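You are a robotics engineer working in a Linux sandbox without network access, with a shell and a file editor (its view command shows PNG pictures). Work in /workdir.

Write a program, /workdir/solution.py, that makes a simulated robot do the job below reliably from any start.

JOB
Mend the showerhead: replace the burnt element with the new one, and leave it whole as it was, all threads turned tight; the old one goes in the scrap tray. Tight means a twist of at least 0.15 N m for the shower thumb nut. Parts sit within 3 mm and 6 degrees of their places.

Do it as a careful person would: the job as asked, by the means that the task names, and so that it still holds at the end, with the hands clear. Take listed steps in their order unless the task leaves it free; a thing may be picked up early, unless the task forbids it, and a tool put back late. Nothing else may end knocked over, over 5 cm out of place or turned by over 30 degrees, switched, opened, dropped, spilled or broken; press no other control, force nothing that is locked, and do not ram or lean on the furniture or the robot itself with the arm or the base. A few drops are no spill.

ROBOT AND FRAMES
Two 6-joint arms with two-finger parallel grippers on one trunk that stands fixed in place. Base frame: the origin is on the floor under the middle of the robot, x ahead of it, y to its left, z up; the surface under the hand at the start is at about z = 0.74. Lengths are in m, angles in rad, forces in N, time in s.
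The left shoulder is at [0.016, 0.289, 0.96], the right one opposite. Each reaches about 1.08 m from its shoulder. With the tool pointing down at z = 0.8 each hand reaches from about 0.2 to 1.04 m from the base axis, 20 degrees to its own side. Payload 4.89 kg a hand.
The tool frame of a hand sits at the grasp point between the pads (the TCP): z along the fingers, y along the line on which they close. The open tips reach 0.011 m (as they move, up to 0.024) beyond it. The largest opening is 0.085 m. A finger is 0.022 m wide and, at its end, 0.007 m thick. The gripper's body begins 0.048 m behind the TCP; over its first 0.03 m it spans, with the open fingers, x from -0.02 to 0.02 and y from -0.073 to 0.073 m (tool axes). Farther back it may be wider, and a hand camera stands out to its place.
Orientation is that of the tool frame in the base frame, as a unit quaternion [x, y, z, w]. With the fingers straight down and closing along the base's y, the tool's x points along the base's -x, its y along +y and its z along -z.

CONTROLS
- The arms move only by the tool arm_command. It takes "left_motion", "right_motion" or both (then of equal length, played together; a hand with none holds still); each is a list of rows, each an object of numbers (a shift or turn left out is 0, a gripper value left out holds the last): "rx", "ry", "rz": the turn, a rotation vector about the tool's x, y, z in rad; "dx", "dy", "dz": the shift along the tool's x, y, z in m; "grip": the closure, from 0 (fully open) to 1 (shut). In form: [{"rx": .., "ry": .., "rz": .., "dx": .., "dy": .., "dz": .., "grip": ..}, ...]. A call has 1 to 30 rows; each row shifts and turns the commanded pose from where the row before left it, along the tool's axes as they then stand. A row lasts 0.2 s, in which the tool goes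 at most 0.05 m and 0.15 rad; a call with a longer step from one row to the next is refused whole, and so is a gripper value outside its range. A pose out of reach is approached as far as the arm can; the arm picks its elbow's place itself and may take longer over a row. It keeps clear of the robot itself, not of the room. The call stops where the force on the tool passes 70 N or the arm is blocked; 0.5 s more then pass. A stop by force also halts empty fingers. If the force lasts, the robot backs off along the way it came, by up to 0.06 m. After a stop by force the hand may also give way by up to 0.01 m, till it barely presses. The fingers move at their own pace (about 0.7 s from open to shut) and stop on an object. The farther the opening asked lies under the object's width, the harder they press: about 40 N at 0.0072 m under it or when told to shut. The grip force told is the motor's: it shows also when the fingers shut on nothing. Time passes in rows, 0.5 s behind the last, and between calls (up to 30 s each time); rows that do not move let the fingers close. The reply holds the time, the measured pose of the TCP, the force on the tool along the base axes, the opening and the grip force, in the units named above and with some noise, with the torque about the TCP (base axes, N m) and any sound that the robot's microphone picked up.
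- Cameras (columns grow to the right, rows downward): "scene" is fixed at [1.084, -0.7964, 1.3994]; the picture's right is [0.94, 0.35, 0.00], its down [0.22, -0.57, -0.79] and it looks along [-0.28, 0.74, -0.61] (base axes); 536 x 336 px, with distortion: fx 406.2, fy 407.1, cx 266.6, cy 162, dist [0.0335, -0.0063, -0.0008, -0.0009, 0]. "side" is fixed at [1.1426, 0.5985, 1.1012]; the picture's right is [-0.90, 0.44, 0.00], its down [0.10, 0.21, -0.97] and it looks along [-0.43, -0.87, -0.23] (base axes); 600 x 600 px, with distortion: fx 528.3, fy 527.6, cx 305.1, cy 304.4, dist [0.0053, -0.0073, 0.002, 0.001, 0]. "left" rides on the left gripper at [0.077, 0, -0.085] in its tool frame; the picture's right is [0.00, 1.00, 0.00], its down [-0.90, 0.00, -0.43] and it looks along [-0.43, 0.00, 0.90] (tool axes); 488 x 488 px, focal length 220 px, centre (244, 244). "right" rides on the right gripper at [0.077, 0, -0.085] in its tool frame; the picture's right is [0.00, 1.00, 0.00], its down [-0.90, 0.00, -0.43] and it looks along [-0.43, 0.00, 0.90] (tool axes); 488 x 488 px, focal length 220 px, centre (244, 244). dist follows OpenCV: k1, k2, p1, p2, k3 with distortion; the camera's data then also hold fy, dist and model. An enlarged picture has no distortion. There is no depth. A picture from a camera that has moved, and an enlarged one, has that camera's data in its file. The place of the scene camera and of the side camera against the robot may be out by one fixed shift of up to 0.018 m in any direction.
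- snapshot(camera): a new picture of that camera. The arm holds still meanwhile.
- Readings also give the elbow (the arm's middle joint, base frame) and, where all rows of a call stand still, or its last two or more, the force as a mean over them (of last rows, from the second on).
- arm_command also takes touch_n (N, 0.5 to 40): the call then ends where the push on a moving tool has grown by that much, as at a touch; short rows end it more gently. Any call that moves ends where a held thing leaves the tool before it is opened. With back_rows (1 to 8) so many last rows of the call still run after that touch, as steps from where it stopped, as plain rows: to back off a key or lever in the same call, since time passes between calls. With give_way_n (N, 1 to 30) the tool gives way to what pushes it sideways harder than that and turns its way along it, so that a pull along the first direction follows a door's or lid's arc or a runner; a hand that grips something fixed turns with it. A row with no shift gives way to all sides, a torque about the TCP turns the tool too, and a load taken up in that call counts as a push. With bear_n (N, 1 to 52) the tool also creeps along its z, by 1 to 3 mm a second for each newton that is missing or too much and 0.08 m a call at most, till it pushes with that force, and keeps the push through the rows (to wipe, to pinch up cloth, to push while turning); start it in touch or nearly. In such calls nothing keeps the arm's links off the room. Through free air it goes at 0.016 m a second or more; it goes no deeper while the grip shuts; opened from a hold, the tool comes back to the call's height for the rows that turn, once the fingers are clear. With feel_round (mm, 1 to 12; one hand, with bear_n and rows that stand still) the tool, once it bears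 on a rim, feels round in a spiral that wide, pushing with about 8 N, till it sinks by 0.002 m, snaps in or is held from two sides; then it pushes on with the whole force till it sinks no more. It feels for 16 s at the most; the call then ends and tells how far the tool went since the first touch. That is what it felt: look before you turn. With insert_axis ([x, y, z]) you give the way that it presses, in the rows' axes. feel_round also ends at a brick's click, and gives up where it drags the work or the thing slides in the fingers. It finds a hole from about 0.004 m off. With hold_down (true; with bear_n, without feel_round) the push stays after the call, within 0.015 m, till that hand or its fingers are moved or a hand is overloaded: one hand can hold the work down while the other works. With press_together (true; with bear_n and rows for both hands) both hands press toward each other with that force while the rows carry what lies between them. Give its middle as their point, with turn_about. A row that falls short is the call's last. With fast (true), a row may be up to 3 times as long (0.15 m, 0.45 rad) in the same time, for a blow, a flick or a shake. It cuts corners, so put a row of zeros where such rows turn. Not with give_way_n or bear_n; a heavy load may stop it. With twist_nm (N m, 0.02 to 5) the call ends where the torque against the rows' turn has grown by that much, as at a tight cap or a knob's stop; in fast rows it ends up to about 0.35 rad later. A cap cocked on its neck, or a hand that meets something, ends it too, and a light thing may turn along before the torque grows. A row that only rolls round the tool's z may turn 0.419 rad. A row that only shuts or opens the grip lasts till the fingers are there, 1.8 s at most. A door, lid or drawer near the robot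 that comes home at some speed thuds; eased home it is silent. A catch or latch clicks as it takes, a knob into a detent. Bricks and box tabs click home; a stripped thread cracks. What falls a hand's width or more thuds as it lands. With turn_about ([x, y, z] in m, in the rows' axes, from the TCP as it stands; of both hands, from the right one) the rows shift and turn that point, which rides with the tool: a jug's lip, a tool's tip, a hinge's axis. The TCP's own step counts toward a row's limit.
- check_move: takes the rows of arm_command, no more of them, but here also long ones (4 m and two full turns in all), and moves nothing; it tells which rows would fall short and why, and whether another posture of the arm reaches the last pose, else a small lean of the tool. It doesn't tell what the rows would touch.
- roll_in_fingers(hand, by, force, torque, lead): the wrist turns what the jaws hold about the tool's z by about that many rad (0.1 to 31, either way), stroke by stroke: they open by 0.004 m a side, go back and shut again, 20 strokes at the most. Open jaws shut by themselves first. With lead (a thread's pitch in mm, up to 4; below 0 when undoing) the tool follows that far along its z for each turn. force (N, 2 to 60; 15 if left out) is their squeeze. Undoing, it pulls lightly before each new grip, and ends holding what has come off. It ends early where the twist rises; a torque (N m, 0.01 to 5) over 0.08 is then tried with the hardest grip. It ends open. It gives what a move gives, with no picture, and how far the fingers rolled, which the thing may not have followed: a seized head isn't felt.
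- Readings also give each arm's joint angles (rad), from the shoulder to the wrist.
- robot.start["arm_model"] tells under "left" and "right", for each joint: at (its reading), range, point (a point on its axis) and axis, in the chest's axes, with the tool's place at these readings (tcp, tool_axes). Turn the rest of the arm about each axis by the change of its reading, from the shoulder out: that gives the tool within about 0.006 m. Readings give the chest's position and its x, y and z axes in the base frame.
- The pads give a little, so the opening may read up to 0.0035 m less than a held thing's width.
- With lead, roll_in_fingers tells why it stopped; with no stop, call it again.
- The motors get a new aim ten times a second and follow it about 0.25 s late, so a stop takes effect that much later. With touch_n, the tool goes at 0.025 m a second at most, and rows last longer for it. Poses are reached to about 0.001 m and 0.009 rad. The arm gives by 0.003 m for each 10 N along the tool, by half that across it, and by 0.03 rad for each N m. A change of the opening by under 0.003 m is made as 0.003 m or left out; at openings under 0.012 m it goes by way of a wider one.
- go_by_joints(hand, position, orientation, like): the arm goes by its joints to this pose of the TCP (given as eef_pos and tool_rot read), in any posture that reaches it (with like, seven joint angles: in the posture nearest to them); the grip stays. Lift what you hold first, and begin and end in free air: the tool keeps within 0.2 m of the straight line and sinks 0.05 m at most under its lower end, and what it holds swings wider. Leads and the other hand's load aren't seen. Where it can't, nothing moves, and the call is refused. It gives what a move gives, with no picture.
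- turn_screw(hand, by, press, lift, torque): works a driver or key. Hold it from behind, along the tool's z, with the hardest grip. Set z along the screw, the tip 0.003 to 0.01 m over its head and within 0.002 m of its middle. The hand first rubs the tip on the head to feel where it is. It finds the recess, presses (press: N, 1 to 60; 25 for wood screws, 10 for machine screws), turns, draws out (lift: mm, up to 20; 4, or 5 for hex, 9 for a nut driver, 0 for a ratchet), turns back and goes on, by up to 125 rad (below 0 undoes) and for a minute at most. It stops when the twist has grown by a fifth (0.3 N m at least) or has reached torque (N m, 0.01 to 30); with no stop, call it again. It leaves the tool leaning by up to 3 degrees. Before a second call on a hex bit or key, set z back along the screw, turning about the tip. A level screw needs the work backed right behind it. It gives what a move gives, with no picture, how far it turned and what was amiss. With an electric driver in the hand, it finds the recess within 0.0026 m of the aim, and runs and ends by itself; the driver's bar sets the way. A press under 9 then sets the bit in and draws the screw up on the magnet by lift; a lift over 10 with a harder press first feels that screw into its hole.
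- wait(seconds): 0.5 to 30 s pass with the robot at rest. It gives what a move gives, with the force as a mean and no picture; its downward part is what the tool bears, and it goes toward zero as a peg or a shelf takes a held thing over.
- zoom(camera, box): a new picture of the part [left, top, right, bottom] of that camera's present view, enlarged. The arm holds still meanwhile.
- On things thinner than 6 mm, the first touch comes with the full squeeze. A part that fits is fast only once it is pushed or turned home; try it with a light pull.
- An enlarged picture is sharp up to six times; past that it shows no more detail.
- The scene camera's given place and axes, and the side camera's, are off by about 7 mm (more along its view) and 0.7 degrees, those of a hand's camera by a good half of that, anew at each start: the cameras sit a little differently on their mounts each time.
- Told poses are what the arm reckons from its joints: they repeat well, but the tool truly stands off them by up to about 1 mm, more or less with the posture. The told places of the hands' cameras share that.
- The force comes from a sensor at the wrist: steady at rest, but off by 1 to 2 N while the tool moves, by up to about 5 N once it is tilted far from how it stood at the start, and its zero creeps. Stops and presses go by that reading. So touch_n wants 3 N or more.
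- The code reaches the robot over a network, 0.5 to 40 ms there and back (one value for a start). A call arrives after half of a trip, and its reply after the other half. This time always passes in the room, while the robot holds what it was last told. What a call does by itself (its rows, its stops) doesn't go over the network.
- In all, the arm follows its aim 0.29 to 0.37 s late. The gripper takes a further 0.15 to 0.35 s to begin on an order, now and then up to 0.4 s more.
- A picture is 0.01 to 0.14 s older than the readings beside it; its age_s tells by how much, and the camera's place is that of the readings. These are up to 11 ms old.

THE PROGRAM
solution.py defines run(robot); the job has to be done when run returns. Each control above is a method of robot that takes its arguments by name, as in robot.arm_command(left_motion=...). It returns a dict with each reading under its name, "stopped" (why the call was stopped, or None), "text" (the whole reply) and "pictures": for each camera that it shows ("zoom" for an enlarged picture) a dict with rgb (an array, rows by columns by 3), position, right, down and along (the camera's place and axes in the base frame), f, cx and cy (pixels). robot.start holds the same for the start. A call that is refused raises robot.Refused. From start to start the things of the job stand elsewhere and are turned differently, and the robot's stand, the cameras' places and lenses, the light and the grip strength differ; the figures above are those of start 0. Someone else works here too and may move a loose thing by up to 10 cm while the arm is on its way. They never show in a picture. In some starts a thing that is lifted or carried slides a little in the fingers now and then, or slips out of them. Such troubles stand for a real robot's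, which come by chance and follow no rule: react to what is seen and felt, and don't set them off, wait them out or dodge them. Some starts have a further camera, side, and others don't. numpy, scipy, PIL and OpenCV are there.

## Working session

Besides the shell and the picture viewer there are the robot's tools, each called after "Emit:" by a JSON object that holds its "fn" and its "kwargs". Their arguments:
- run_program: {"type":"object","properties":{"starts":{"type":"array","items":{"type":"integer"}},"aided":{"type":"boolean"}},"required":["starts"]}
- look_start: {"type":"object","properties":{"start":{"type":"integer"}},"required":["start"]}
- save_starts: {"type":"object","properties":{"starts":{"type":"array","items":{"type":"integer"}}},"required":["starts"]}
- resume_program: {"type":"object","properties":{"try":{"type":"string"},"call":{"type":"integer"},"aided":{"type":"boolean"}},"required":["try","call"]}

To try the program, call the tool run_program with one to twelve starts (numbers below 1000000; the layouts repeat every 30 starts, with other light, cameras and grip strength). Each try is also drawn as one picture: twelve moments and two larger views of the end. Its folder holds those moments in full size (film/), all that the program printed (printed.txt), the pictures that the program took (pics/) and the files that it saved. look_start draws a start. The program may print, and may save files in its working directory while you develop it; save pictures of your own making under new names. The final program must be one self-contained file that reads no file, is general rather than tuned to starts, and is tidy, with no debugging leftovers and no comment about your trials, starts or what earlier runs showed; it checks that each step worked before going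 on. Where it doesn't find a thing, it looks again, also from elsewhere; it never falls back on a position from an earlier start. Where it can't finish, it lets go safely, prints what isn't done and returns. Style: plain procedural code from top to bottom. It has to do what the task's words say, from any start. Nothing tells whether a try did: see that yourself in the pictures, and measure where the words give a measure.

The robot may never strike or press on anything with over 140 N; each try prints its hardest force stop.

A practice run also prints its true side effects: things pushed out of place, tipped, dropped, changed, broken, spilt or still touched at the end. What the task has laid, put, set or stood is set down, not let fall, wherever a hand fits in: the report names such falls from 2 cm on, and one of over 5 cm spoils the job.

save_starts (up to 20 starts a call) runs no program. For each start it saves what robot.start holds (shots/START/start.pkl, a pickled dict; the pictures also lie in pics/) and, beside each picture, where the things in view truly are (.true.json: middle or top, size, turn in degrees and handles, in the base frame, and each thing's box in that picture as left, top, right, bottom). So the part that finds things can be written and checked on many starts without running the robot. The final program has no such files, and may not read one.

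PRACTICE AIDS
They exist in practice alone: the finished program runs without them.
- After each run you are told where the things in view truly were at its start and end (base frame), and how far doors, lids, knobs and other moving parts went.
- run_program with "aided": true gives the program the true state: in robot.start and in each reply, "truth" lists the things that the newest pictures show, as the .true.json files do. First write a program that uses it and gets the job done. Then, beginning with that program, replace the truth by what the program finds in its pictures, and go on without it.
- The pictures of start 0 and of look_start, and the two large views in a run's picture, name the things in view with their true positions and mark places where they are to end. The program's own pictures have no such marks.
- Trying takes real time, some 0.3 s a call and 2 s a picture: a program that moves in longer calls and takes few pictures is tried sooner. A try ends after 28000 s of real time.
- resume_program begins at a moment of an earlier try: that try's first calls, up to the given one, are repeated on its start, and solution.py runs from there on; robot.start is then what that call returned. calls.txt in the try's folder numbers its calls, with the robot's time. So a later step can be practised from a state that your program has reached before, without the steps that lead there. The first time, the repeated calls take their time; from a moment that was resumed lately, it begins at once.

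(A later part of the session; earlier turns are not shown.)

```bash
cd /workdir && cat src/f_hand.py src/g_steps.py; cat dev/wrap.py dev/build.sh dev/vis.py dev/show.py
```

```text
# ---------------------------------------------------------------- handling a part

def opening_for(name):
    return SHAPES[name]['width'] + 0.018


def grip_height(name, foot):
    return foot[2] + SHAPES[name]['tips'] + tip_reach(SHAPES[name]['width'])


def yaw_along(job, hand, axes):
    """The tool yaw nearest to the working one at which an element's plate shows between the fingers."""
    options = [yaw_of(axes) + k * np.pi / 6 for k in range(-12, 13) if k % 6 in (0, 1, 5)]
    return min((yaw for yaw in options if abs(yaw - middle_yaw(job, hand)) < 2.8),
               key=lambda yaw: abs(abs(yaw) - 1.9) + 0.3 * (yaw > 0) + abs(wrapped(yaw - yaw_of(axes), np.pi)))


def grasp(job, hand, name, foot, axes, yaw, home):
    """Close the fingers on a standing part.  home is where to put it down if things go wrong."""
    move(job, hand, opening_for(name))
    travel(job, hand, foot, yaw)
    aim, z = job['aim'][hand], grip_height(name, foot)
    top = foot[2] + SHAPES[name]['height'] + tip_reach(opening_for(name)) + 0.004
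    move(job, hand, shifted(aim, z=min(top - aim[2], 0)))
    if lower(job, hand, z, step=0.005) > z + 0.002 and lower(job, hand, z) > z + 0.002:
        raise Trouble(f'the fingers met something on their way to the {name}')
    move(job, hand, SHAPES[name].get('squeeze', 0.0))
    job['places'].pop(name, None)
    level_tool = spin(yaw)
    offset = (foot - pose(job, hand)[0]) @ level_tool * [1, 0, 1]
    job['held'] = dict(hand=hand, name=name, foot=offset, axes=level_tool.T @ axes, home=home)
    check_hold(job, hand)


def held_pose(job):
    """Foot and axes of the held part, by where it is thought to sit in the fingers."""
    held = job['held']
    tcp, tool = pose(job, held['hand'])
    frame = tool @ np.diag([-1.0, 1.0, -1.0])
    return tcp + frame @ held['foot'], frame @ held['axes']


def measure_held(job):
    """See how the part sits in the fingers.  Gives how far that is from what was thought."""
    held = job['held']
    before, axes = held_pose(job)
    found = measure(job, held['hand'], held['name'], before, axes, 0.008, IN_HAND)
    if not found:
        raise Trouble(f"the {held['name']} is not seen in the fingers as it was taken")
    tcp, tool = pose(job, held['hand'])
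    frame = tool @ np.diag([-1.0, 1.0, -1.0])
    held['foot'], held['axes'] = (found[0] - tcp) @ frame, frame.T @ found[1]
    return np.linalg.norm(found[0] - before)


def release(job, hand):
    name, job['held'] = job['held']['name'], None
    move(job, hand, opening_for(name))
    rise(job, hand)


def set_down(job, spot, yaw=None):
    """Stand the held part on a spot."""
    hand, name = job['held']['hand'], job['held']['name']
    travel(job, hand, spot, job['aim'][hand][3] if yaw is None else yaw)
    aim, z = job['aim'][hand], spot[2] - job['held']['foot'][2]
    move(job, hand, shifted(aim, z=z + 0.015 - aim[2]))
    if lower(job, hand, z - 0.004) > z + 0.003:
        lower(job, hand, z - 0.004)
    job['places'][name] = np.r_[held_pose(job)[0][:2], spot[2]]
    release(job, hand)


def look_past_held(job, hand, place):
    """Carry the part to where the camera is over a place and sees it beside the part."""
    travel(job, hand, place - [0.0, 0.052 + SHAPES[job['held']['name']]['radius'], 0.0])


def lower_onto_rod(job, name):
    """Thread the held part onto the rod and let it down to its seat; the nut only to the rod's tip."""
    held = job['held']
    for nudge in (0.0, 0.0015, -0.0015):
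        look_past_held(job, 'right', job['places']['body'])
        measure_held(job)
        body = measure_body(job, job['places']['body'], 0.012)
        if not body:
            raise Trouble('the showerhead is not where it was')
        for _ in range(3):
            yaw = SIDEWAYS
            if name == 'new element':
                yaw += wrapped(yaw_of(body[1]) - yaw_of(held['axes']) - yaw, np.pi)
            travel(job, 'right', body[0] - spin(yaw) @ (held['foot'] + [nudge, 0, 0]), yaw)
            if measure_held(job) < 0.0007:
                break
        if held['axes'][2, 2] < np.cos(SHAPES[name]['play']):
            raise Trouble(f'the {name} has tilted in the fingers')
        z = seat_of(job, name)[2] + THREAD * (name == 'nut') - held['foot'][2]
        if lower(job, 'right', z - 0.004) < z + 0.002 or lower(job, 'right', z - 0.004) < z + 0.002:
            return
    raise Trouble(f'the {name} does not go down the rod')


def put_back(job):
    """After a trouble: set down what is held, open the fingers and lift both hands clear."""
    for _ in range(2):
        try:
            if job['held']:
                set_down(job, job['held']['home'])
            for hand in BASES:
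                if gap_of(job, hand) < 0.03:
                    move(job, hand, 0.045)
                rise(job, hand)
            return
        except Trouble as trouble:
            print('while letting go:', trouble)


# ---------------------------------------------------------------- the steps

def draw_near(job):
    """Lift the showerhead a little toward the robot, by its nut, if it stands too far away to be worked on."""
    foot = find_body(job)[0]
    inward = np.r_[BASES['right'] - foot[:2], 0] / span_from('right', foot)
    too_far = span_from('right', foot) - REACH
    if too_far > 0:
        way = inward * (too_far + 0.012)
        move(job, 'right', 0.055)
        travel(job, 'right', foot + 0.005 * inward, np.arctan2(-inward[1], -inward[0]), lean=-0.3)
        z = lower(job, 'right', grip_height('nut', seat_of(job, 'nut')) + 0.003)
        lifted = shifted(job['aim']['right'], z=0.008)
        move(job, 'right', 0.0)
        move(job, 'right', lifted, shifted(lifted, *way), step=0.005)
        lower(job, 'right', z - 0.002, step=0.002)
        move(job, 'right', 0.055)
        job['places']['body'] = foot + way
        if span_from('right', find_body(job)[0]) > REACH:
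            raise Trouble('the showerhead is out of reach')


def feel_nut(job):
    """The height of the nut's top, felt with the shut fingers."""
    top = seat_of(job, 'nut')[2] + SHAPES['nut']['height'] + tip_reach(0.0)
    move(job, 'right', 0.0)
    travel(job, 'right', job['places']['body'], z=top + 0.02)
    lower(job, 'right', top - 0.015)
    touch = lower(job, 'right', top - 0.015, step=0.002)
    if touch < top - 0.012:
        raise Trouble('the fingers did not meet the nut')
    move(job, 'right', shifted(job['aim']['right'], z=0.012), 0.085)
    return touch - tip_reach(0.0)


def calibrate(job):
    """Measure the board's level by touch, then the right camera's place by the rose's holes."""
    draw_near(job)
    job['level'] = feel_nut(job) - SHAPES['nut']['seat'] - SHAPES['nut']['height']
    foot = np.r_[job['places']['body'][:2], job['level'] + SHAPES['rose']['seat']]
    axes, sightings = np.eye(3), []
    for shift, yaw, height in ((0, -2.4, 0.155), (0, 0.8, 0.155), (0.08, SIDEWAYS, 0.21), (0, SIDEWAYS, 0.155)):
        travel(job, 'right', foot - [shift / 4, shift, 0], yaw, job['level'] + height)
        view = look_at(job, 'right', foot + HOLES[0, 2] * UP, 0.062)
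        _, turn, share, pairs = fit_rose(view, 'rose', foot, axes, 0.02, LOOSELY)
        if share < 0.45:
            raise Trouble("the rose's holes are not seen")
        axes = spin(yaw_of(turn))
        sightings.append((view['picture'], *pairs))
    fix, foot, miss = camera_fix(sightings, foot, axes)
    if miss > 1.2:
        raise Trouble('the views of the rose do not agree')
    job['fix']['right'], job['calibrated'] = fix, True
    job['places']['body'] = np.r_[foot[:2], job['level']]


def stroke(job, turn, foot_z, **guard):
    """Press on the gripped nut, whose foot is at that height, and turn it; a positive turn undoes it."""
    aim = job['aim']['right']
    pressed = shifted(aim, z=foot_z - job['held']['foot'][2] - 0.004 - aim[2])
    move(job, 'right', pressed)
    start = pose(job, 'right')[0][2]
    stopped = move(job, 'right', shifted(pressed, z=turn * LEAD, yaw=turn), **guard)
    return stopped, pose(job, 'right')[0][2] - start


def regrip_nut(job, yaw, foot_z):
    """Let go of the nut, swing the wrist back to that yaw and take the nut again."""
    held, job['held'] = job['held'], None
    eased = np.r_[job['aim']['right'][:2], foot_z - held['foot'][2], job['aim']['right'][3], 0.0]
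    move(job, 'right', eased, 0.039, np.r_[eased[:3], yaw, 0.0], 0.0)
    job['held'] = held
    check_hold(job, 'right')


def undo_nut(job, spot):
    """Unscrew the nut, stroke by stroke, until it lifts without the showerhead."""
    seat, first_yaw = seat_of(job, 'nut'), middle_yaw(job, 'right') - 2.8
    grasp(job, 'right', 'nut', seat, np.eye(3), first_yaw, spot)
    for count in range(10):
        foot_z = seat[2] + min(count * 5.6 * LEAD, THREAD)
        if count:
            regrip_nut(job, first_yaw, foot_z)
        stroke(job, 5.6, foot_z)
        if (count + 1) * 5.6 * LEAD > THREAD + 0.0002:
            move(job, 'right', shifted(job['aim']['right'], z=0.008), step=0.004)
            rose = measure(job, 'right', 'rose', seat_of(job, 'rose'), np.eye(3), 0.004, LOOSELY)
            if rose and rose[0][2] < seat_of(job, 'rose')[2] + 0.0015:
                return
            move(job, 'right', shifted(job['aim']['right'], z=-0.005), step=0.002)
    job['held'] = None
    raise Trouble('the nut does not come off')


def screw_nut(job):
    """Run the held nut, which rests on the rod, down to its seat and tighten it."""
    seat, first_yaw = seat_of(job, 'nut'), middle_yaw(job, 'right') + 2.8
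    aim = job['aim']['right']
    move(job, 'right', shifted(aim, z=-0.001, yaw=first_yaw - aim[3]))
    for count in range(9):
        foot_z = seat[2] + max(THREAD - count * 5.6 * LEAD, 0.0)
        if count:
            regrip_nut(job, first_yaw, foot_z)
        seated, _ = stroke(job, -5.6, foot_z, twist_nm=0.1)
        if seated:
            break
    else:
        raise Trouble('the nut does not run down the thread')
    move(job, 'right', shifted(job['aim']['right'], z=-0.004), step=0.002)
    for _ in range(25):
        move(job, 'right', shifted(job['aim']['right'], yaw=-0.012))
        if job['now']['right_moment'][2] > TIGHT:
            break
    else:
        raise Trouble('the nut does not get tight')
    move(job, 'right', shifted(job['aim']['right'], z=0.004))


def take_off(job, name):
    """Take the topmost part off the rod and stand it on the board, or in the tray if it is scrap."""
    spot = free_spot(job, name)
    found = find_on_rod(job, name)
    if found:
        foot, axes = found
        if name == 'nut':
            undo_nut(job, spot)
        else:
            yaw = yaw_along(job, 'right', axes) if name == 'burnt element' else SIDEWAYS
            grasp(job, 'right', name, foot, axes, yaw, spot)
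        rise(job, 'right', step=0.02)
        job['fitted'].remove(name)
        if name == 'burnt element' and span_from('right', job['tray']) < REACH:
            lay_in_tray(job)
            return
        set_down(job, spot, SIDEWAYS)
    find_loose(job, 'right', name)


def put_on(job, name):
    """Take a part from the board and fit it on the rod."""
    if name in COVERS and name not in job['places'] and find_on_rod(job, name):
        return
    foot, axes = find_loose(job, 'right', name)
    grasp(job, 'right', name, foot, axes, yaw_along(job, 'right', axes) if name == 'new element' else SIDEWAYS, foot)
    lower_onto_rod(job, name)
    if name == 'nut':
        screw_nut(job)
    release(job, 'right')
    if not find_on_rod(job, name):
        raise Trouble(f'the {name} is not seen on its seat')


def lay_in_tray(job):
    hand = job['held']['hand']
    look_past_held(job, hand, job['tray'])
    tray = read_tray(look_round(job, hand), job['level'])
    if tray is None or span_from(hand, tray) > REACH + 0.01:
        raise Trouble('the scrap tray is not where it was')
    job['tray'] = tray
    set_down(job, tray + UP * TRAY_FLOOR)


def scrap(job):
    """See that the burnt element is in the tray; if it is not, the left hand takes it there."""
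    name = 'burnt element'
    if np.linalg.norm(job['places'][name] - job['tray']) > 0.04:
        foot, axes = find_loose(job, 'left', name)
        travel(job, 'left', foot, -SIDEWAYS)
        again = measure(job, 'left', name, foot, axes, 0.02, STANDING)
        if not again:
            raise Trouble(f'the {name} is not where it was')
        foot = (foot + again[0]) / 2
        grasp(job, 'left', name, foot, axes, yaw_along(job, 'left', axes), foot)
        lay_in_tray(job)


def check_whole(job):
    if abs(feel_nut(job) - seat_of(job, 'nut')[2] - SHAPES['nut']['height']) > 0.0015:
        raise Trouble('the nut does not stand as high as it did')


def begin(robot):
    job = dict(robot=robot, now=dict(robot.start), level=BOARD_LEVEL, calibrated=False, held=None, tray=None,
               places={}, fitted=['burnt element'] + COVERS, aim={}, cameras={}, fix={})
    for hand in BASES:
        tcp, tool = pose(job, hand)
        view = make_view(robot.start['pictures'][hand], np.zeros(6))
        job['cameras'][hand] = dict(view, eye=(view['eye'] - tcp) @ tool, axes=tool.T @ view['axes'])
        job['aim'][hand], job['fix'][hand] = measured_aim(job, hand), np.zeros(6)
    return job


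def attempt(job, step, *arguments):
    """Try a step a few times.  Tells whether it was done."""
    for _ in range(4):
        try:
            step(job, *arguments)
            return True
        except Trouble as trouble:
            print('trouble:', trouble)
            put_back(job)
    return False


def run(robot):
    job = begin(robot)
    steps = [('measure the showerhead', calibrate), ('find the scrap tray', find_tray)]
    steps += [(f'take off the {name}', take_off, name) for name in job['fitted'][::-1]]
    steps += [(f'fit the {name}', put_on, name) for name in ['new element'] + COVERS]
    steps += [('check that it is whole', check_whole), ('scrap the burnt element', scrap)]
    while steps and attempt(job, *steps[0][1:]):
        print('done:', steps.pop(0)[0])
    for hand in BASES:
        attempt(job, rest, hand)
    if steps:
        print('not done:', '; '.join(step[0] for step in steps))


# ================= development logging (not part of the final program)
import pickle as _pickle, time as _time, io as _io
from PIL import Image as _Image
np.set_printoptions(precision=1, suppress=True, linewidth=200)
_LOG, _FITS, _TRUE, _J = [], [], {}, {}
_NAMES = {'body': 'showerhead body', 'new element': 'new element', 'burnt element': 'burnt element', 'chamber': 'heating chamber',
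          'spreader': 'water spreader', 'rose': 'spray rose', 'washer': 'red sealing washer', 'nut': 'shower thumb nut'}
def _say(*a):
    _LOG.append('%6.1f ' % _J['job']['now']['time_s'] + ' '.join(str(x) for x in a))
_call, _run, _begin, _print = call, run, begin, print
def print(*a):
    _say('##', *a)
    if not str(a[0]).startswith('done'): _print('[%.0f]' % _J['job']['now']['time_s'], *a)
def begin(robot):
    _J['job'] = _begin(robot); return _J['job']
def call(job, control, **a):
    job['now'].pop('truth', None)
    r = _call(job, control, **a); _J['n'] = _J.get('n', 0) + 1
    if control in ('zoom', 'snapshot'):
        _TRUE.clear()
        for t in r.get('truth') or []: _TRUE[t['name']] = t
        pic = r['pictures']['zoom' if control == 'zoom' else a['camera']]
        _FITS.append(dict(n=_J['n'], control=control, pic={k: v for k, v in pic.items() if k != 'rgb'}, truth=dict(_TRUE), hand=a['camera'],
                          fix=job['fix'][a['camera']], pose=pose(job, a['camera']), gap=gap_of(job, a['camera']), level=job['level'], fits=[]))
    else:
        h = a.get('hand') or ('left' if 'left_motion' in a else 'right')
        extra = [l for l in r['text'].split('\n') if l and not l.startswith(('left_', 'right_', 'chest', 'time_s', 'right joints', 'left joints'))]
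        m = measured_aim(job, h)
        _say('c%d' % _J['n'], control[:3], len(a.get(h + '_motion', [])), *[k for k in a if k in ('touch_n', 'twist_nm')], h[0], m[:3] * 1e3, np.degrees(m[3:]), 'F', np.array(r[h + '_contact_force']),
             'Mz', r[h + '_moment'][2], 'gap', r[h + '_finger_gap'], *[e[:170] for e in extra])
    return r
def _fit(f):
    def g(view, name, foot, axes, span, slack, *a):
        t0 = _time.process_time(); r = f(view, name, foot, axes, span, slack, *a)
        t = _TRUE.get(_NAMES.get(name)); e = ''
        if t and name != 'body': e = 'err %s yaw %.0f tilt %s' % ((r[0] - np.r_[t['centre'][:2], t['foot_top_z'][0]]) * 1e3, t['yaw'], t.get('tilt'))
        _FITS[-1]['fits'].append(dict(name=name, guess=(foot, axes), span=span, slack=slack, result=r[:3]))
        _say('c%d   fit' % _J['n'], name, 'q %.2f' % r[2], r[0] * 1e3, 'moved', (r[0] - foot) * 1e3, 'yaw %.1f tilt %.1f' % (np.degrees(yaw_of(r[1])), np.degrees(np.arccos(min(1, r[1][2, 2])))), e, 't %.1f' % (_time.process_time() - t0))
        return r
    return g
fit_outline, fit_rose = _fit(fit_outline), _fit(fit_rose)
_camera_fix = camera_fix
def camera_fix(*a):
    r = _camera_fix(*a); _say('   fix', r[0] * 1e3, r[1] * 1e3, 'rms %.2f' % r[2], 'level %.4f' % _J['job']['level']); return r
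def run(robot):
    try:
        _run(robot)
    finally:
        open('log.txt', 'w').write('\n'.join(_LOG) + '\n'); _pickle.dump(_FITS, open('fits.pkl', 'wb'))
        _print('end at', _J['job']['now']['time_s'], 'calls', _J.get('n'))
#!/bin/bash
# build.sh [dev] [extra.py]: src/*.py (+ logging wrapper) -> solution.py
cd /workdir; cat src/*.py > solution.py
if [ "$1" = dev ]; then cat dev/wrap.py >> solution.py; shift; for f in "$@"; do cat $f >> solution.py; done; fi
python3 -m py_compile solution.py && wc -l solution.py
import pickle, json, time, sys
from PIL import Image
from mont import mont
import glob
for _f in sorted(glob.glob('/workdir/src/*.py')): exec(compile(open(_f).read(), _f, 'exec'))
np.set_printoptions(precision=4,suppress=True,linewidth=170)
def load(f):
    p=json.load(open(f+'.json')); p={k:(np.array(v) if isinstance(v,list) else v) for k,v in p.items()}
    p['rgb']=np.array(Image.open(f+'.png').convert('RGB')); return p
def overlay(view,name,foot,axes,scale=1):
    im=cv2.resize(view['picture']['rgb'],None,fx=scale,fy=scale,interpolation=cv2.INTER_CUBIC)
    if name=='rose': P=HOLES
    else:
        sh=SHAPES[name]; E=sh['keys'] if name=='nut' else np.r_[sh['rings'],sh.get('keys',np.zeros((0,6)))]
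        P,_=visible_edges(view,name,E,foot,axes)
    for u in project(view,P@axes.T+foot): cv2.circle(im,tuple(int(q) for q in (u+0.5)*scale),1,(0,255,0),-1)
    return Image.fromarray(im)
def yawof(a): return np.degrees(np.arctan2(a[1,0],a[0,0]))
def tiltof(a): return np.degrees(np.arccos(min(1,a[2,2])))
import os
def fits_of(run):
    F=pickle.load(open(f'/workdir/runs/{run}/fits.pkl','rb'))
    files=sorted(f for f in glob.glob(f'/workdir/runs/{run}/pics/*.png') if not os.path.basename(f).startswith('000_'))
    files.sort(key=lambda f:int(os.path.basename(f).split('_')[0]))
    assert len(files)==len(F),(len(files),len(F))
    for e,f in zip(F,files): e['file']=f; e['run']=run
    return F
def view_of(e):
    pic=dict(e['pic'],rgb=np.array(Image.open(e['file']).convert('RGB')))
    return make_view(pic,e['fix'],[finger_blocker(*e['pose'],e['gap'])])
from vis import *
# show.py run n n n ... [run n n ...]
ims=[];lab=[]
for a in sys.argv[1:]:
    if '_' in a: F={e['n']:e for e in fits_of(a)}; continue
    e=F[int(a)]; v=view_of(e)
    if e['fits']:
        f=e['fits'][-1]; ims.append(overlay(v,f['name'],*f['result'][:2])); lab.append(f"{e['run']} {a} {f['name']} q{f['result'][2]:.2f}")
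    else: ims.append(Image.fromarray(v['picture']['rgb'])); lab.append(a)
mont(ims,'m.png',4,0,lab)
```

```bash
cd /workdir && ls runs | tail -30; ls runs/014* | head -40; cat mont.py; cat start0/pics/000_scene.json; ls shots | head -50
```

```text
006_start0
007_start0
008_start0
009_start0
010_start0
010_start4
011_start0
011_start10
011_start12
011_start14
011_start3
011_start7
012_start0
012_start12
012_start2
013_start0
013_start12
013_start2
014_start1
014_start10
014_start11
014_start12
014_start2
014_start3
014_start4
014_start5
014_start6
014_start7
014_start8
014_start9
runs/014_start1:
calls.txt
film
film.png
fits.pkl
log.txt
pics
printed.txt
solution.py

runs/014_start10:
calls.txt
film
film.png
fits.pkl
log.txt
pics
printed.txt
solution.py

runs/014_start11:
calls.txt
film
film.png
fits.pkl
log.txt
pics
printed.txt
solution.py

runs/014_start12:
calls.txt
film
film.png
fits.pkl
log.txt
pics
printed.txt
solution.py

import sys
from PIL import Image, ImageDraw
def mont(files, out, cols=3, w=None, labels=None):
    ims=[Image.open(f).convert('RGB') if isinstance(f,str) else f for f in files]
    if w: ims=[i.resize((w,int(i.height*w/i.width)),Image.LANCZOS) for i in ims]
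    W=max(i.width for i in ims);H=max(i.height for i in ims)
    rows=(len(ims)+cols-1)//cols
    M=Image.new('RGB',(W*cols,H*rows))
    d=ImageDraw.Draw(M)
    for k,i in enumerate(ims):
        M.paste(i,((k%cols)*W,(k//cols)*H))
        t=labels[k] if labels else (files[k].replace('runs/','').replace('pics/','')[-32:] if isinstance(files[k],str) else str(k))
        d.text(((k%cols)*W+3,(k//cols)*H+2),t,fill=(255,255,0))
    M.save(out)
if __name__=='__main__':
    mont(sys.argv[4:],sys.argv[1],int(sys.argv[2]),int(sys.argv[3]) or None)
{"position": [1.084, -0.7964, 1.3994], "right": [0.9353, 0.354, 0.0], "down": [0.2153, -0.5688, -0.7938], "along": [-0.281, 0.7424, -0.6082], "f": 406.2, "cx": 266.6, "cy": 162.0, "fy": 407.1, "dist": [0.0335, -0.0063, -0.0008, -0.0009, 0], "model": "radial", "age_s": 0.045}0
1
10
11
12
13
14
15
16
17
18
19
2
3
4
5
6
7
8
9
```

```bash
cd /workdir && for s in 2 3 4 5 6 7 8 9 10 11 12 1; do echo == $s; grep '##' runs/014_start$s/log.txt | cut -c1-140; done
```

```text
== 2
  33.0 ## done: measure the showerhead
  33.0 ## done: find the scrap tray
 119.9 ## done: take off the nut
 144.3 ## done: take off the washer
 170.4 ## done: take off the rose
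 196.8 ## done: take off the spreader
 222.8 ## done: take off the chamber
 250.0 ## done: take off the burnt element
 285.5 ## done: fit the new element
 313.2 ## done: fit the chamber
 338.0 ## done: fit the spreader
 367.9 ## done: fit the rose
 384.0 ## trouble: the washer has tilted in the fingers
 412.6 ## done: fit the washer
 445.6 ## trouble: the nut is not between the fingers
 481.3 ## trouble: go_by_joints was refused: it found no way there; nothing moved
 509.6 ## trouble: go_by_joints was refused: it found no way there; nothing moved
 540.2 ## trouble: go_by_joints was refused: it found no way there; nothing moved
 544.4 ## not done: fit the nut; check that it is whole; scrap the burnt element
== 3
  33.3 ## done: measure the showerhead
  33.3 ## done: find the scrap tray
 123.0 ## done: take off the nut
 148.8 ## done: take off the washer
 174.5 ## done: take off the rose
 201.7 ## done: take off the spreader
 228.6 ## done: take off the chamber
 257.0 ## done: take off the burnt element
 302.8 ## done: fit the new element
 331.8 ## done: fit the chamber
 358.8 ## done: fit the spreader
 387.2 ## done: fit the rose
 409.0 ## trouble: the washer is not between the fingers
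 409.9 ## done: fit the washer
 427.7 ## trouble: the nut has tilted in the fingers
 465.8 ## trouble: the nut is not between the fingers
 501.9 ## trouble: go_by_joints was refused: it found no way there; nothing moved
 530.9 ## trouble: go_by_joints was refused: it found no way there; nothing moved
 534.9 ## not done: fit the nut; check that it is whole; scrap the burnt element
== 4
  34.2 ## done: measure the showerhead
  34.2 ## done: find the scrap tray
 123.5 ## done: take off the nut
 149.0 ## done: take off the washer
 175.7 ## done: take off the rose
 202.4 ## done: take off the spreader
 231.1 ## done: take off the chamber
 266.9 ## done: take off the burnt element
 315.7 ## done: fit the new element
 325.9 ## trouble: the chamber is not between the fingers
 368.4 ## done: fit the chamber
 412.2 ## done: fit the spreader
 441.5 ## done: fit the rose
 463.2 ## done: fit the washer
 497.1 ## trouble: the nut is not between the fingers
 529.3 ## trouble: go_by_joints was refused: it found no way there; nothing moved
 554.5 ## trouble: go_by_joints was refused: it found no way there; nothing moved
 579.8 ## trouble: go_by_joints was refused: it found no way there; nothing moved
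 583.8 ## not done: fit the nut; check that it is whole; scrap the burnt element
== 5
  34.8 ## done: measure the showerhead
  34.8 ## done: find the scrap tray
 124.5 ## done: take off the nut
 150.3 ## done: take off the washer
 176.6 ## done: take off the rose
 203.4 ## done: take off the spreader
 230.1 ## done: take off the chamber
 264.9 ## done: take off the burnt element
 310.0 ## done: fit the new element
 337.7 ## done: fit the chamber
 363.2 ## done: fit the spreader
 390.9 ## done: fit the rose
 414.4 ## done: fit the washer
 447.9 ## trouble: the nut is not seen in the fingers as it was taken
 533.6 ## trouble: the nut is not between the fingers
 571.1 ## trouble: go_by_joints was refused: it found no way there; nothing moved
 601.3 ## trouble: go_by_joints was refused: it found no way there; nothing moved
 605.4 ## not done: fit the nut; check that it is whole; scrap the burnt element
== 6
  33.5 ## done: measure the showerhead
  33.5 ## done: find the scrap tray
 121.8 ## done: take off the nut
 147.4 ## done: take off the washer
 173.3 ## done: take off the rose
 199.9 ## done: take off the spreader
 226.3 ## done: take off the chamber
 261.6 ## done: take off the burnt element
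 298.4 ## done: fit the new element
 326.8 ## done: fit the chamber
 336.5 ## trouble: the spreader is not between the fingers
 353.7 ## trouble: go_by_joints was refused: it found no way there; nothing moved
 358.0 ## trouble: go_by_joints was refused: it found no way there; nothing moved
 362.3 ## trouble: go_by_joints was refused: it found no way there; nothing moved
 368.2 ## not done: fit the spreader; fit the rose; fit the washer; fit the nut; check that it is whole; scrap the burnt element
== 7
  34.4 ## done: measure the showerhead
  34.4 ## done: find the scrap tray
 122.1 ## done: take off the nut
 147.8 ## done: take off the washer
 174.2 ## done: take off the rose
 202.3 ## done: take off the spreader
 229.0 ## done: take off the chamber
 263.8 ## done: take off the burnt element
 301.3 ## done: fit the new element
 330.3 ## done: fit the chamber
 373.6 ## done: fit the spreader
 400.7 ## done: fit the rose
 424.9 ## done: fit the washer
 451.4 ## trouble: the nut has tilted in the fingers
 545.4 ## done: fit the nut
 553.6 ## done: check that it is whole
 553.6 ## done: scrap the burnt element
== 8
  34.3 ## done: measure the showerhead
  34.3 ## done: find the scrap tray
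 122.0 ## done: take off the nut
 147.8 ## done: take off the washer
 164.7 ## trouble: the rose is not between the fingers
 196.6 ## trouble: go_by_joints was refused: it found no way there; nothing moved
 225.9 ## trouble: go_by_joints was refused: it found no way there; nothing moved
 255.1 ## trouble: go_by_joints was refused: it found no way there; nothing moved
 259.2 ## not done: take off the rose; take off the spreader; take off the chamber; take off the burnt element; fit the new element; fit the
== 9
  34.1 ## done: measure the showerhead
  34.1 ## done: find the scrap tray
 120.4 ## done: take off the nut
 145.6 ## done: take off the washer
 170.9 ## done: take off the rose
 196.8 ## done: take off the spreader
 223.5 ## done: take off the chamber
 257.6 ## done: take off the burnt element
 294.3 ## done: fit the new element
 324.7 ## done: fit the chamber
 350.3 ## done: fit the spreader
 377.5 ## done: fit the rose
 399.5 ## done: fit the washer
 433.4 ## trouble: the nut is not between the fingers
 464.6 ## trouble: go_by_joints was refused: it found no way there; nothing moved
 489.0 ## trouble: go_by_joints was refused: it found no way there; nothing moved
 515.0 ## trouble: go_by_joints was refused: it found no way there; nothing moved
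 518.9 ## not done: fit the nut; check that it is whole; scrap the burnt element
== 10
  35.7 ## done: measure the showerhead
  35.7 ## done: find the scrap tray
 122.5 ## done: take off the nut
 150.9 ## done: take off the washer
 167.3 ## trouble: the rose is not between the fingers
 200.3 ## trouble: go_by_joints was refused: it found no way there; nothing moved
 230.7 ## trouble: go_by_joints was refused: it found no way there; nothing moved
 260.1 ## trouble: go_by_joints was refused: it found no way there; nothing moved
 264.1 ## not done: take off the rose; take off the spreader; take off the chamber; take off the burnt element; fit the new element; fit the
== 11
  33.2 ## done: measure the showerhead
  33.2 ## done: find the scrap tray
 121.3 ## done: take off the nut
 137.8 ## trouble: the right hand was stopped in row 4 (right hand): the held thing left the tool; the commanded pose is now the measured on
 156.7 ## done: take off the washer
 182.8 ## done: take off the rose
 209.1 ## done: take off the spreader
 235.8 ## done: take off the chamber
 264.6 ## done: take off the burnt element
 287.0 ## trouble: the new element is not between the fingers
 336.6 ## done: fit the new element
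 365.0 ## done: fit the chamber
 390.4 ## done: fit the spreader
 417.0 ## done: fit the rose
 438.1 ## done: fit the washer
 456.6 ## trouble: the nut has tilted in the fingers
 494.8 ## trouble: the nut is not between the fingers
 528.6 ## trouble: the nut has tilted in the fingers
 551.5 ## trouble: the nut has tilted in the fingers
 565.7 ## not done: fit the nut; check that it is whole; scrap the burnt element
== 12
  52.7 ## done: measure the showerhead
  52.7 ## done: find the scrap tray
 139.7 ## done: take off the nut
 165.1 ## done: take off the washer
 191.6 ## done: take off the rose
 218.5 ## done: take off the spreader
 245.0 ## done: take off the chamber
 279.9 ## done: take off the burnt element
 327.1 ## done: fit the new element
 355.6 ## done: fit the chamber
 382.8 ## done: fit the spreader
 410.6 ## done: fit the rose
 432.8 ## done: fit the washer
 464.8 ## trouble: the nut is not between the fingers
 498.9 ## trouble: go_by_joints was refused: it found no way there; nothing moved
 528.4 ## trouble: go_by_joints was refused: it found no way there; nothing moved
 557.5 ## trouble: go_by_joints was refused: it found no way there; nothing moved
 561.5 ## not done: fit the nut; check that it is whole; scrap the burnt element
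== 1
  32.1 ## done: measure the showerhead
  32.1 ## done: find the scrap tray
 117.6 ## done: take off the nut
 141.8 ## done: take off the washer
 166.9 ## done: take off the rose
 192.8 ## done: take off the spreader
 217.9 ## done: take off the chamber
 251.4 ## done: take off the burnt element
 295.0 ## done: fit the new element
 322.7 ## done: fit the chamber
 347.5 ## done: fit the spreader
 373.4 ## done: fit the rose
 396.7 ## done: fit the washer
 491.5 ## trouble: the nut does not get tight
 496.1 ## while letting go: the right hand was stopped in row 3 (right hand): the force on the tool passed its limit at 70 N (the readings a
 499.2 ## while letting go: the right hand was stopped in row 3 (right hand): the force on the tool passed its limit at 90 N (the readings a
 524.5 ## trouble: go_by_joints was refused: it found no way there; nothing moved
 529.2 ## while letting go: the right hand was stopped in row 3 (right hand): the force on the tool passed its limit at 70 N (the readings a
 532.3 ## while letting go: the right hand was stopped in row 3 (right hand): the force on the tool passed its limit at 77 N (the readings a
 558.1 ## trouble: go_by_joints was refused: it found no way there; nothing moved
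 562.7 ## while letting go: the right hand was stopped in row 3 (right hand): the force on the tool passed its limit at 70 N (the readings a
 565.9 ## while letting go: the right hand was stopped in row 3 (right hand): the force on the tool passed its limit at 74 N (the readings a
 591.5 ## trouble: go_by_joints was refused: it found no way there; nothing moved
 596.4 ## while letting go: the right hand was stopped in row 3 (right hand): the force on the tool passed its limit at 77 N (the readings a
 599.5 ## while letting go: the right hand was stopped in row 3 (right hand): the force on the tool passed its limit at 78 N (the readings a
 603.7 ## not done: fit the nut; check that it is whole; scrap the burnt element
```

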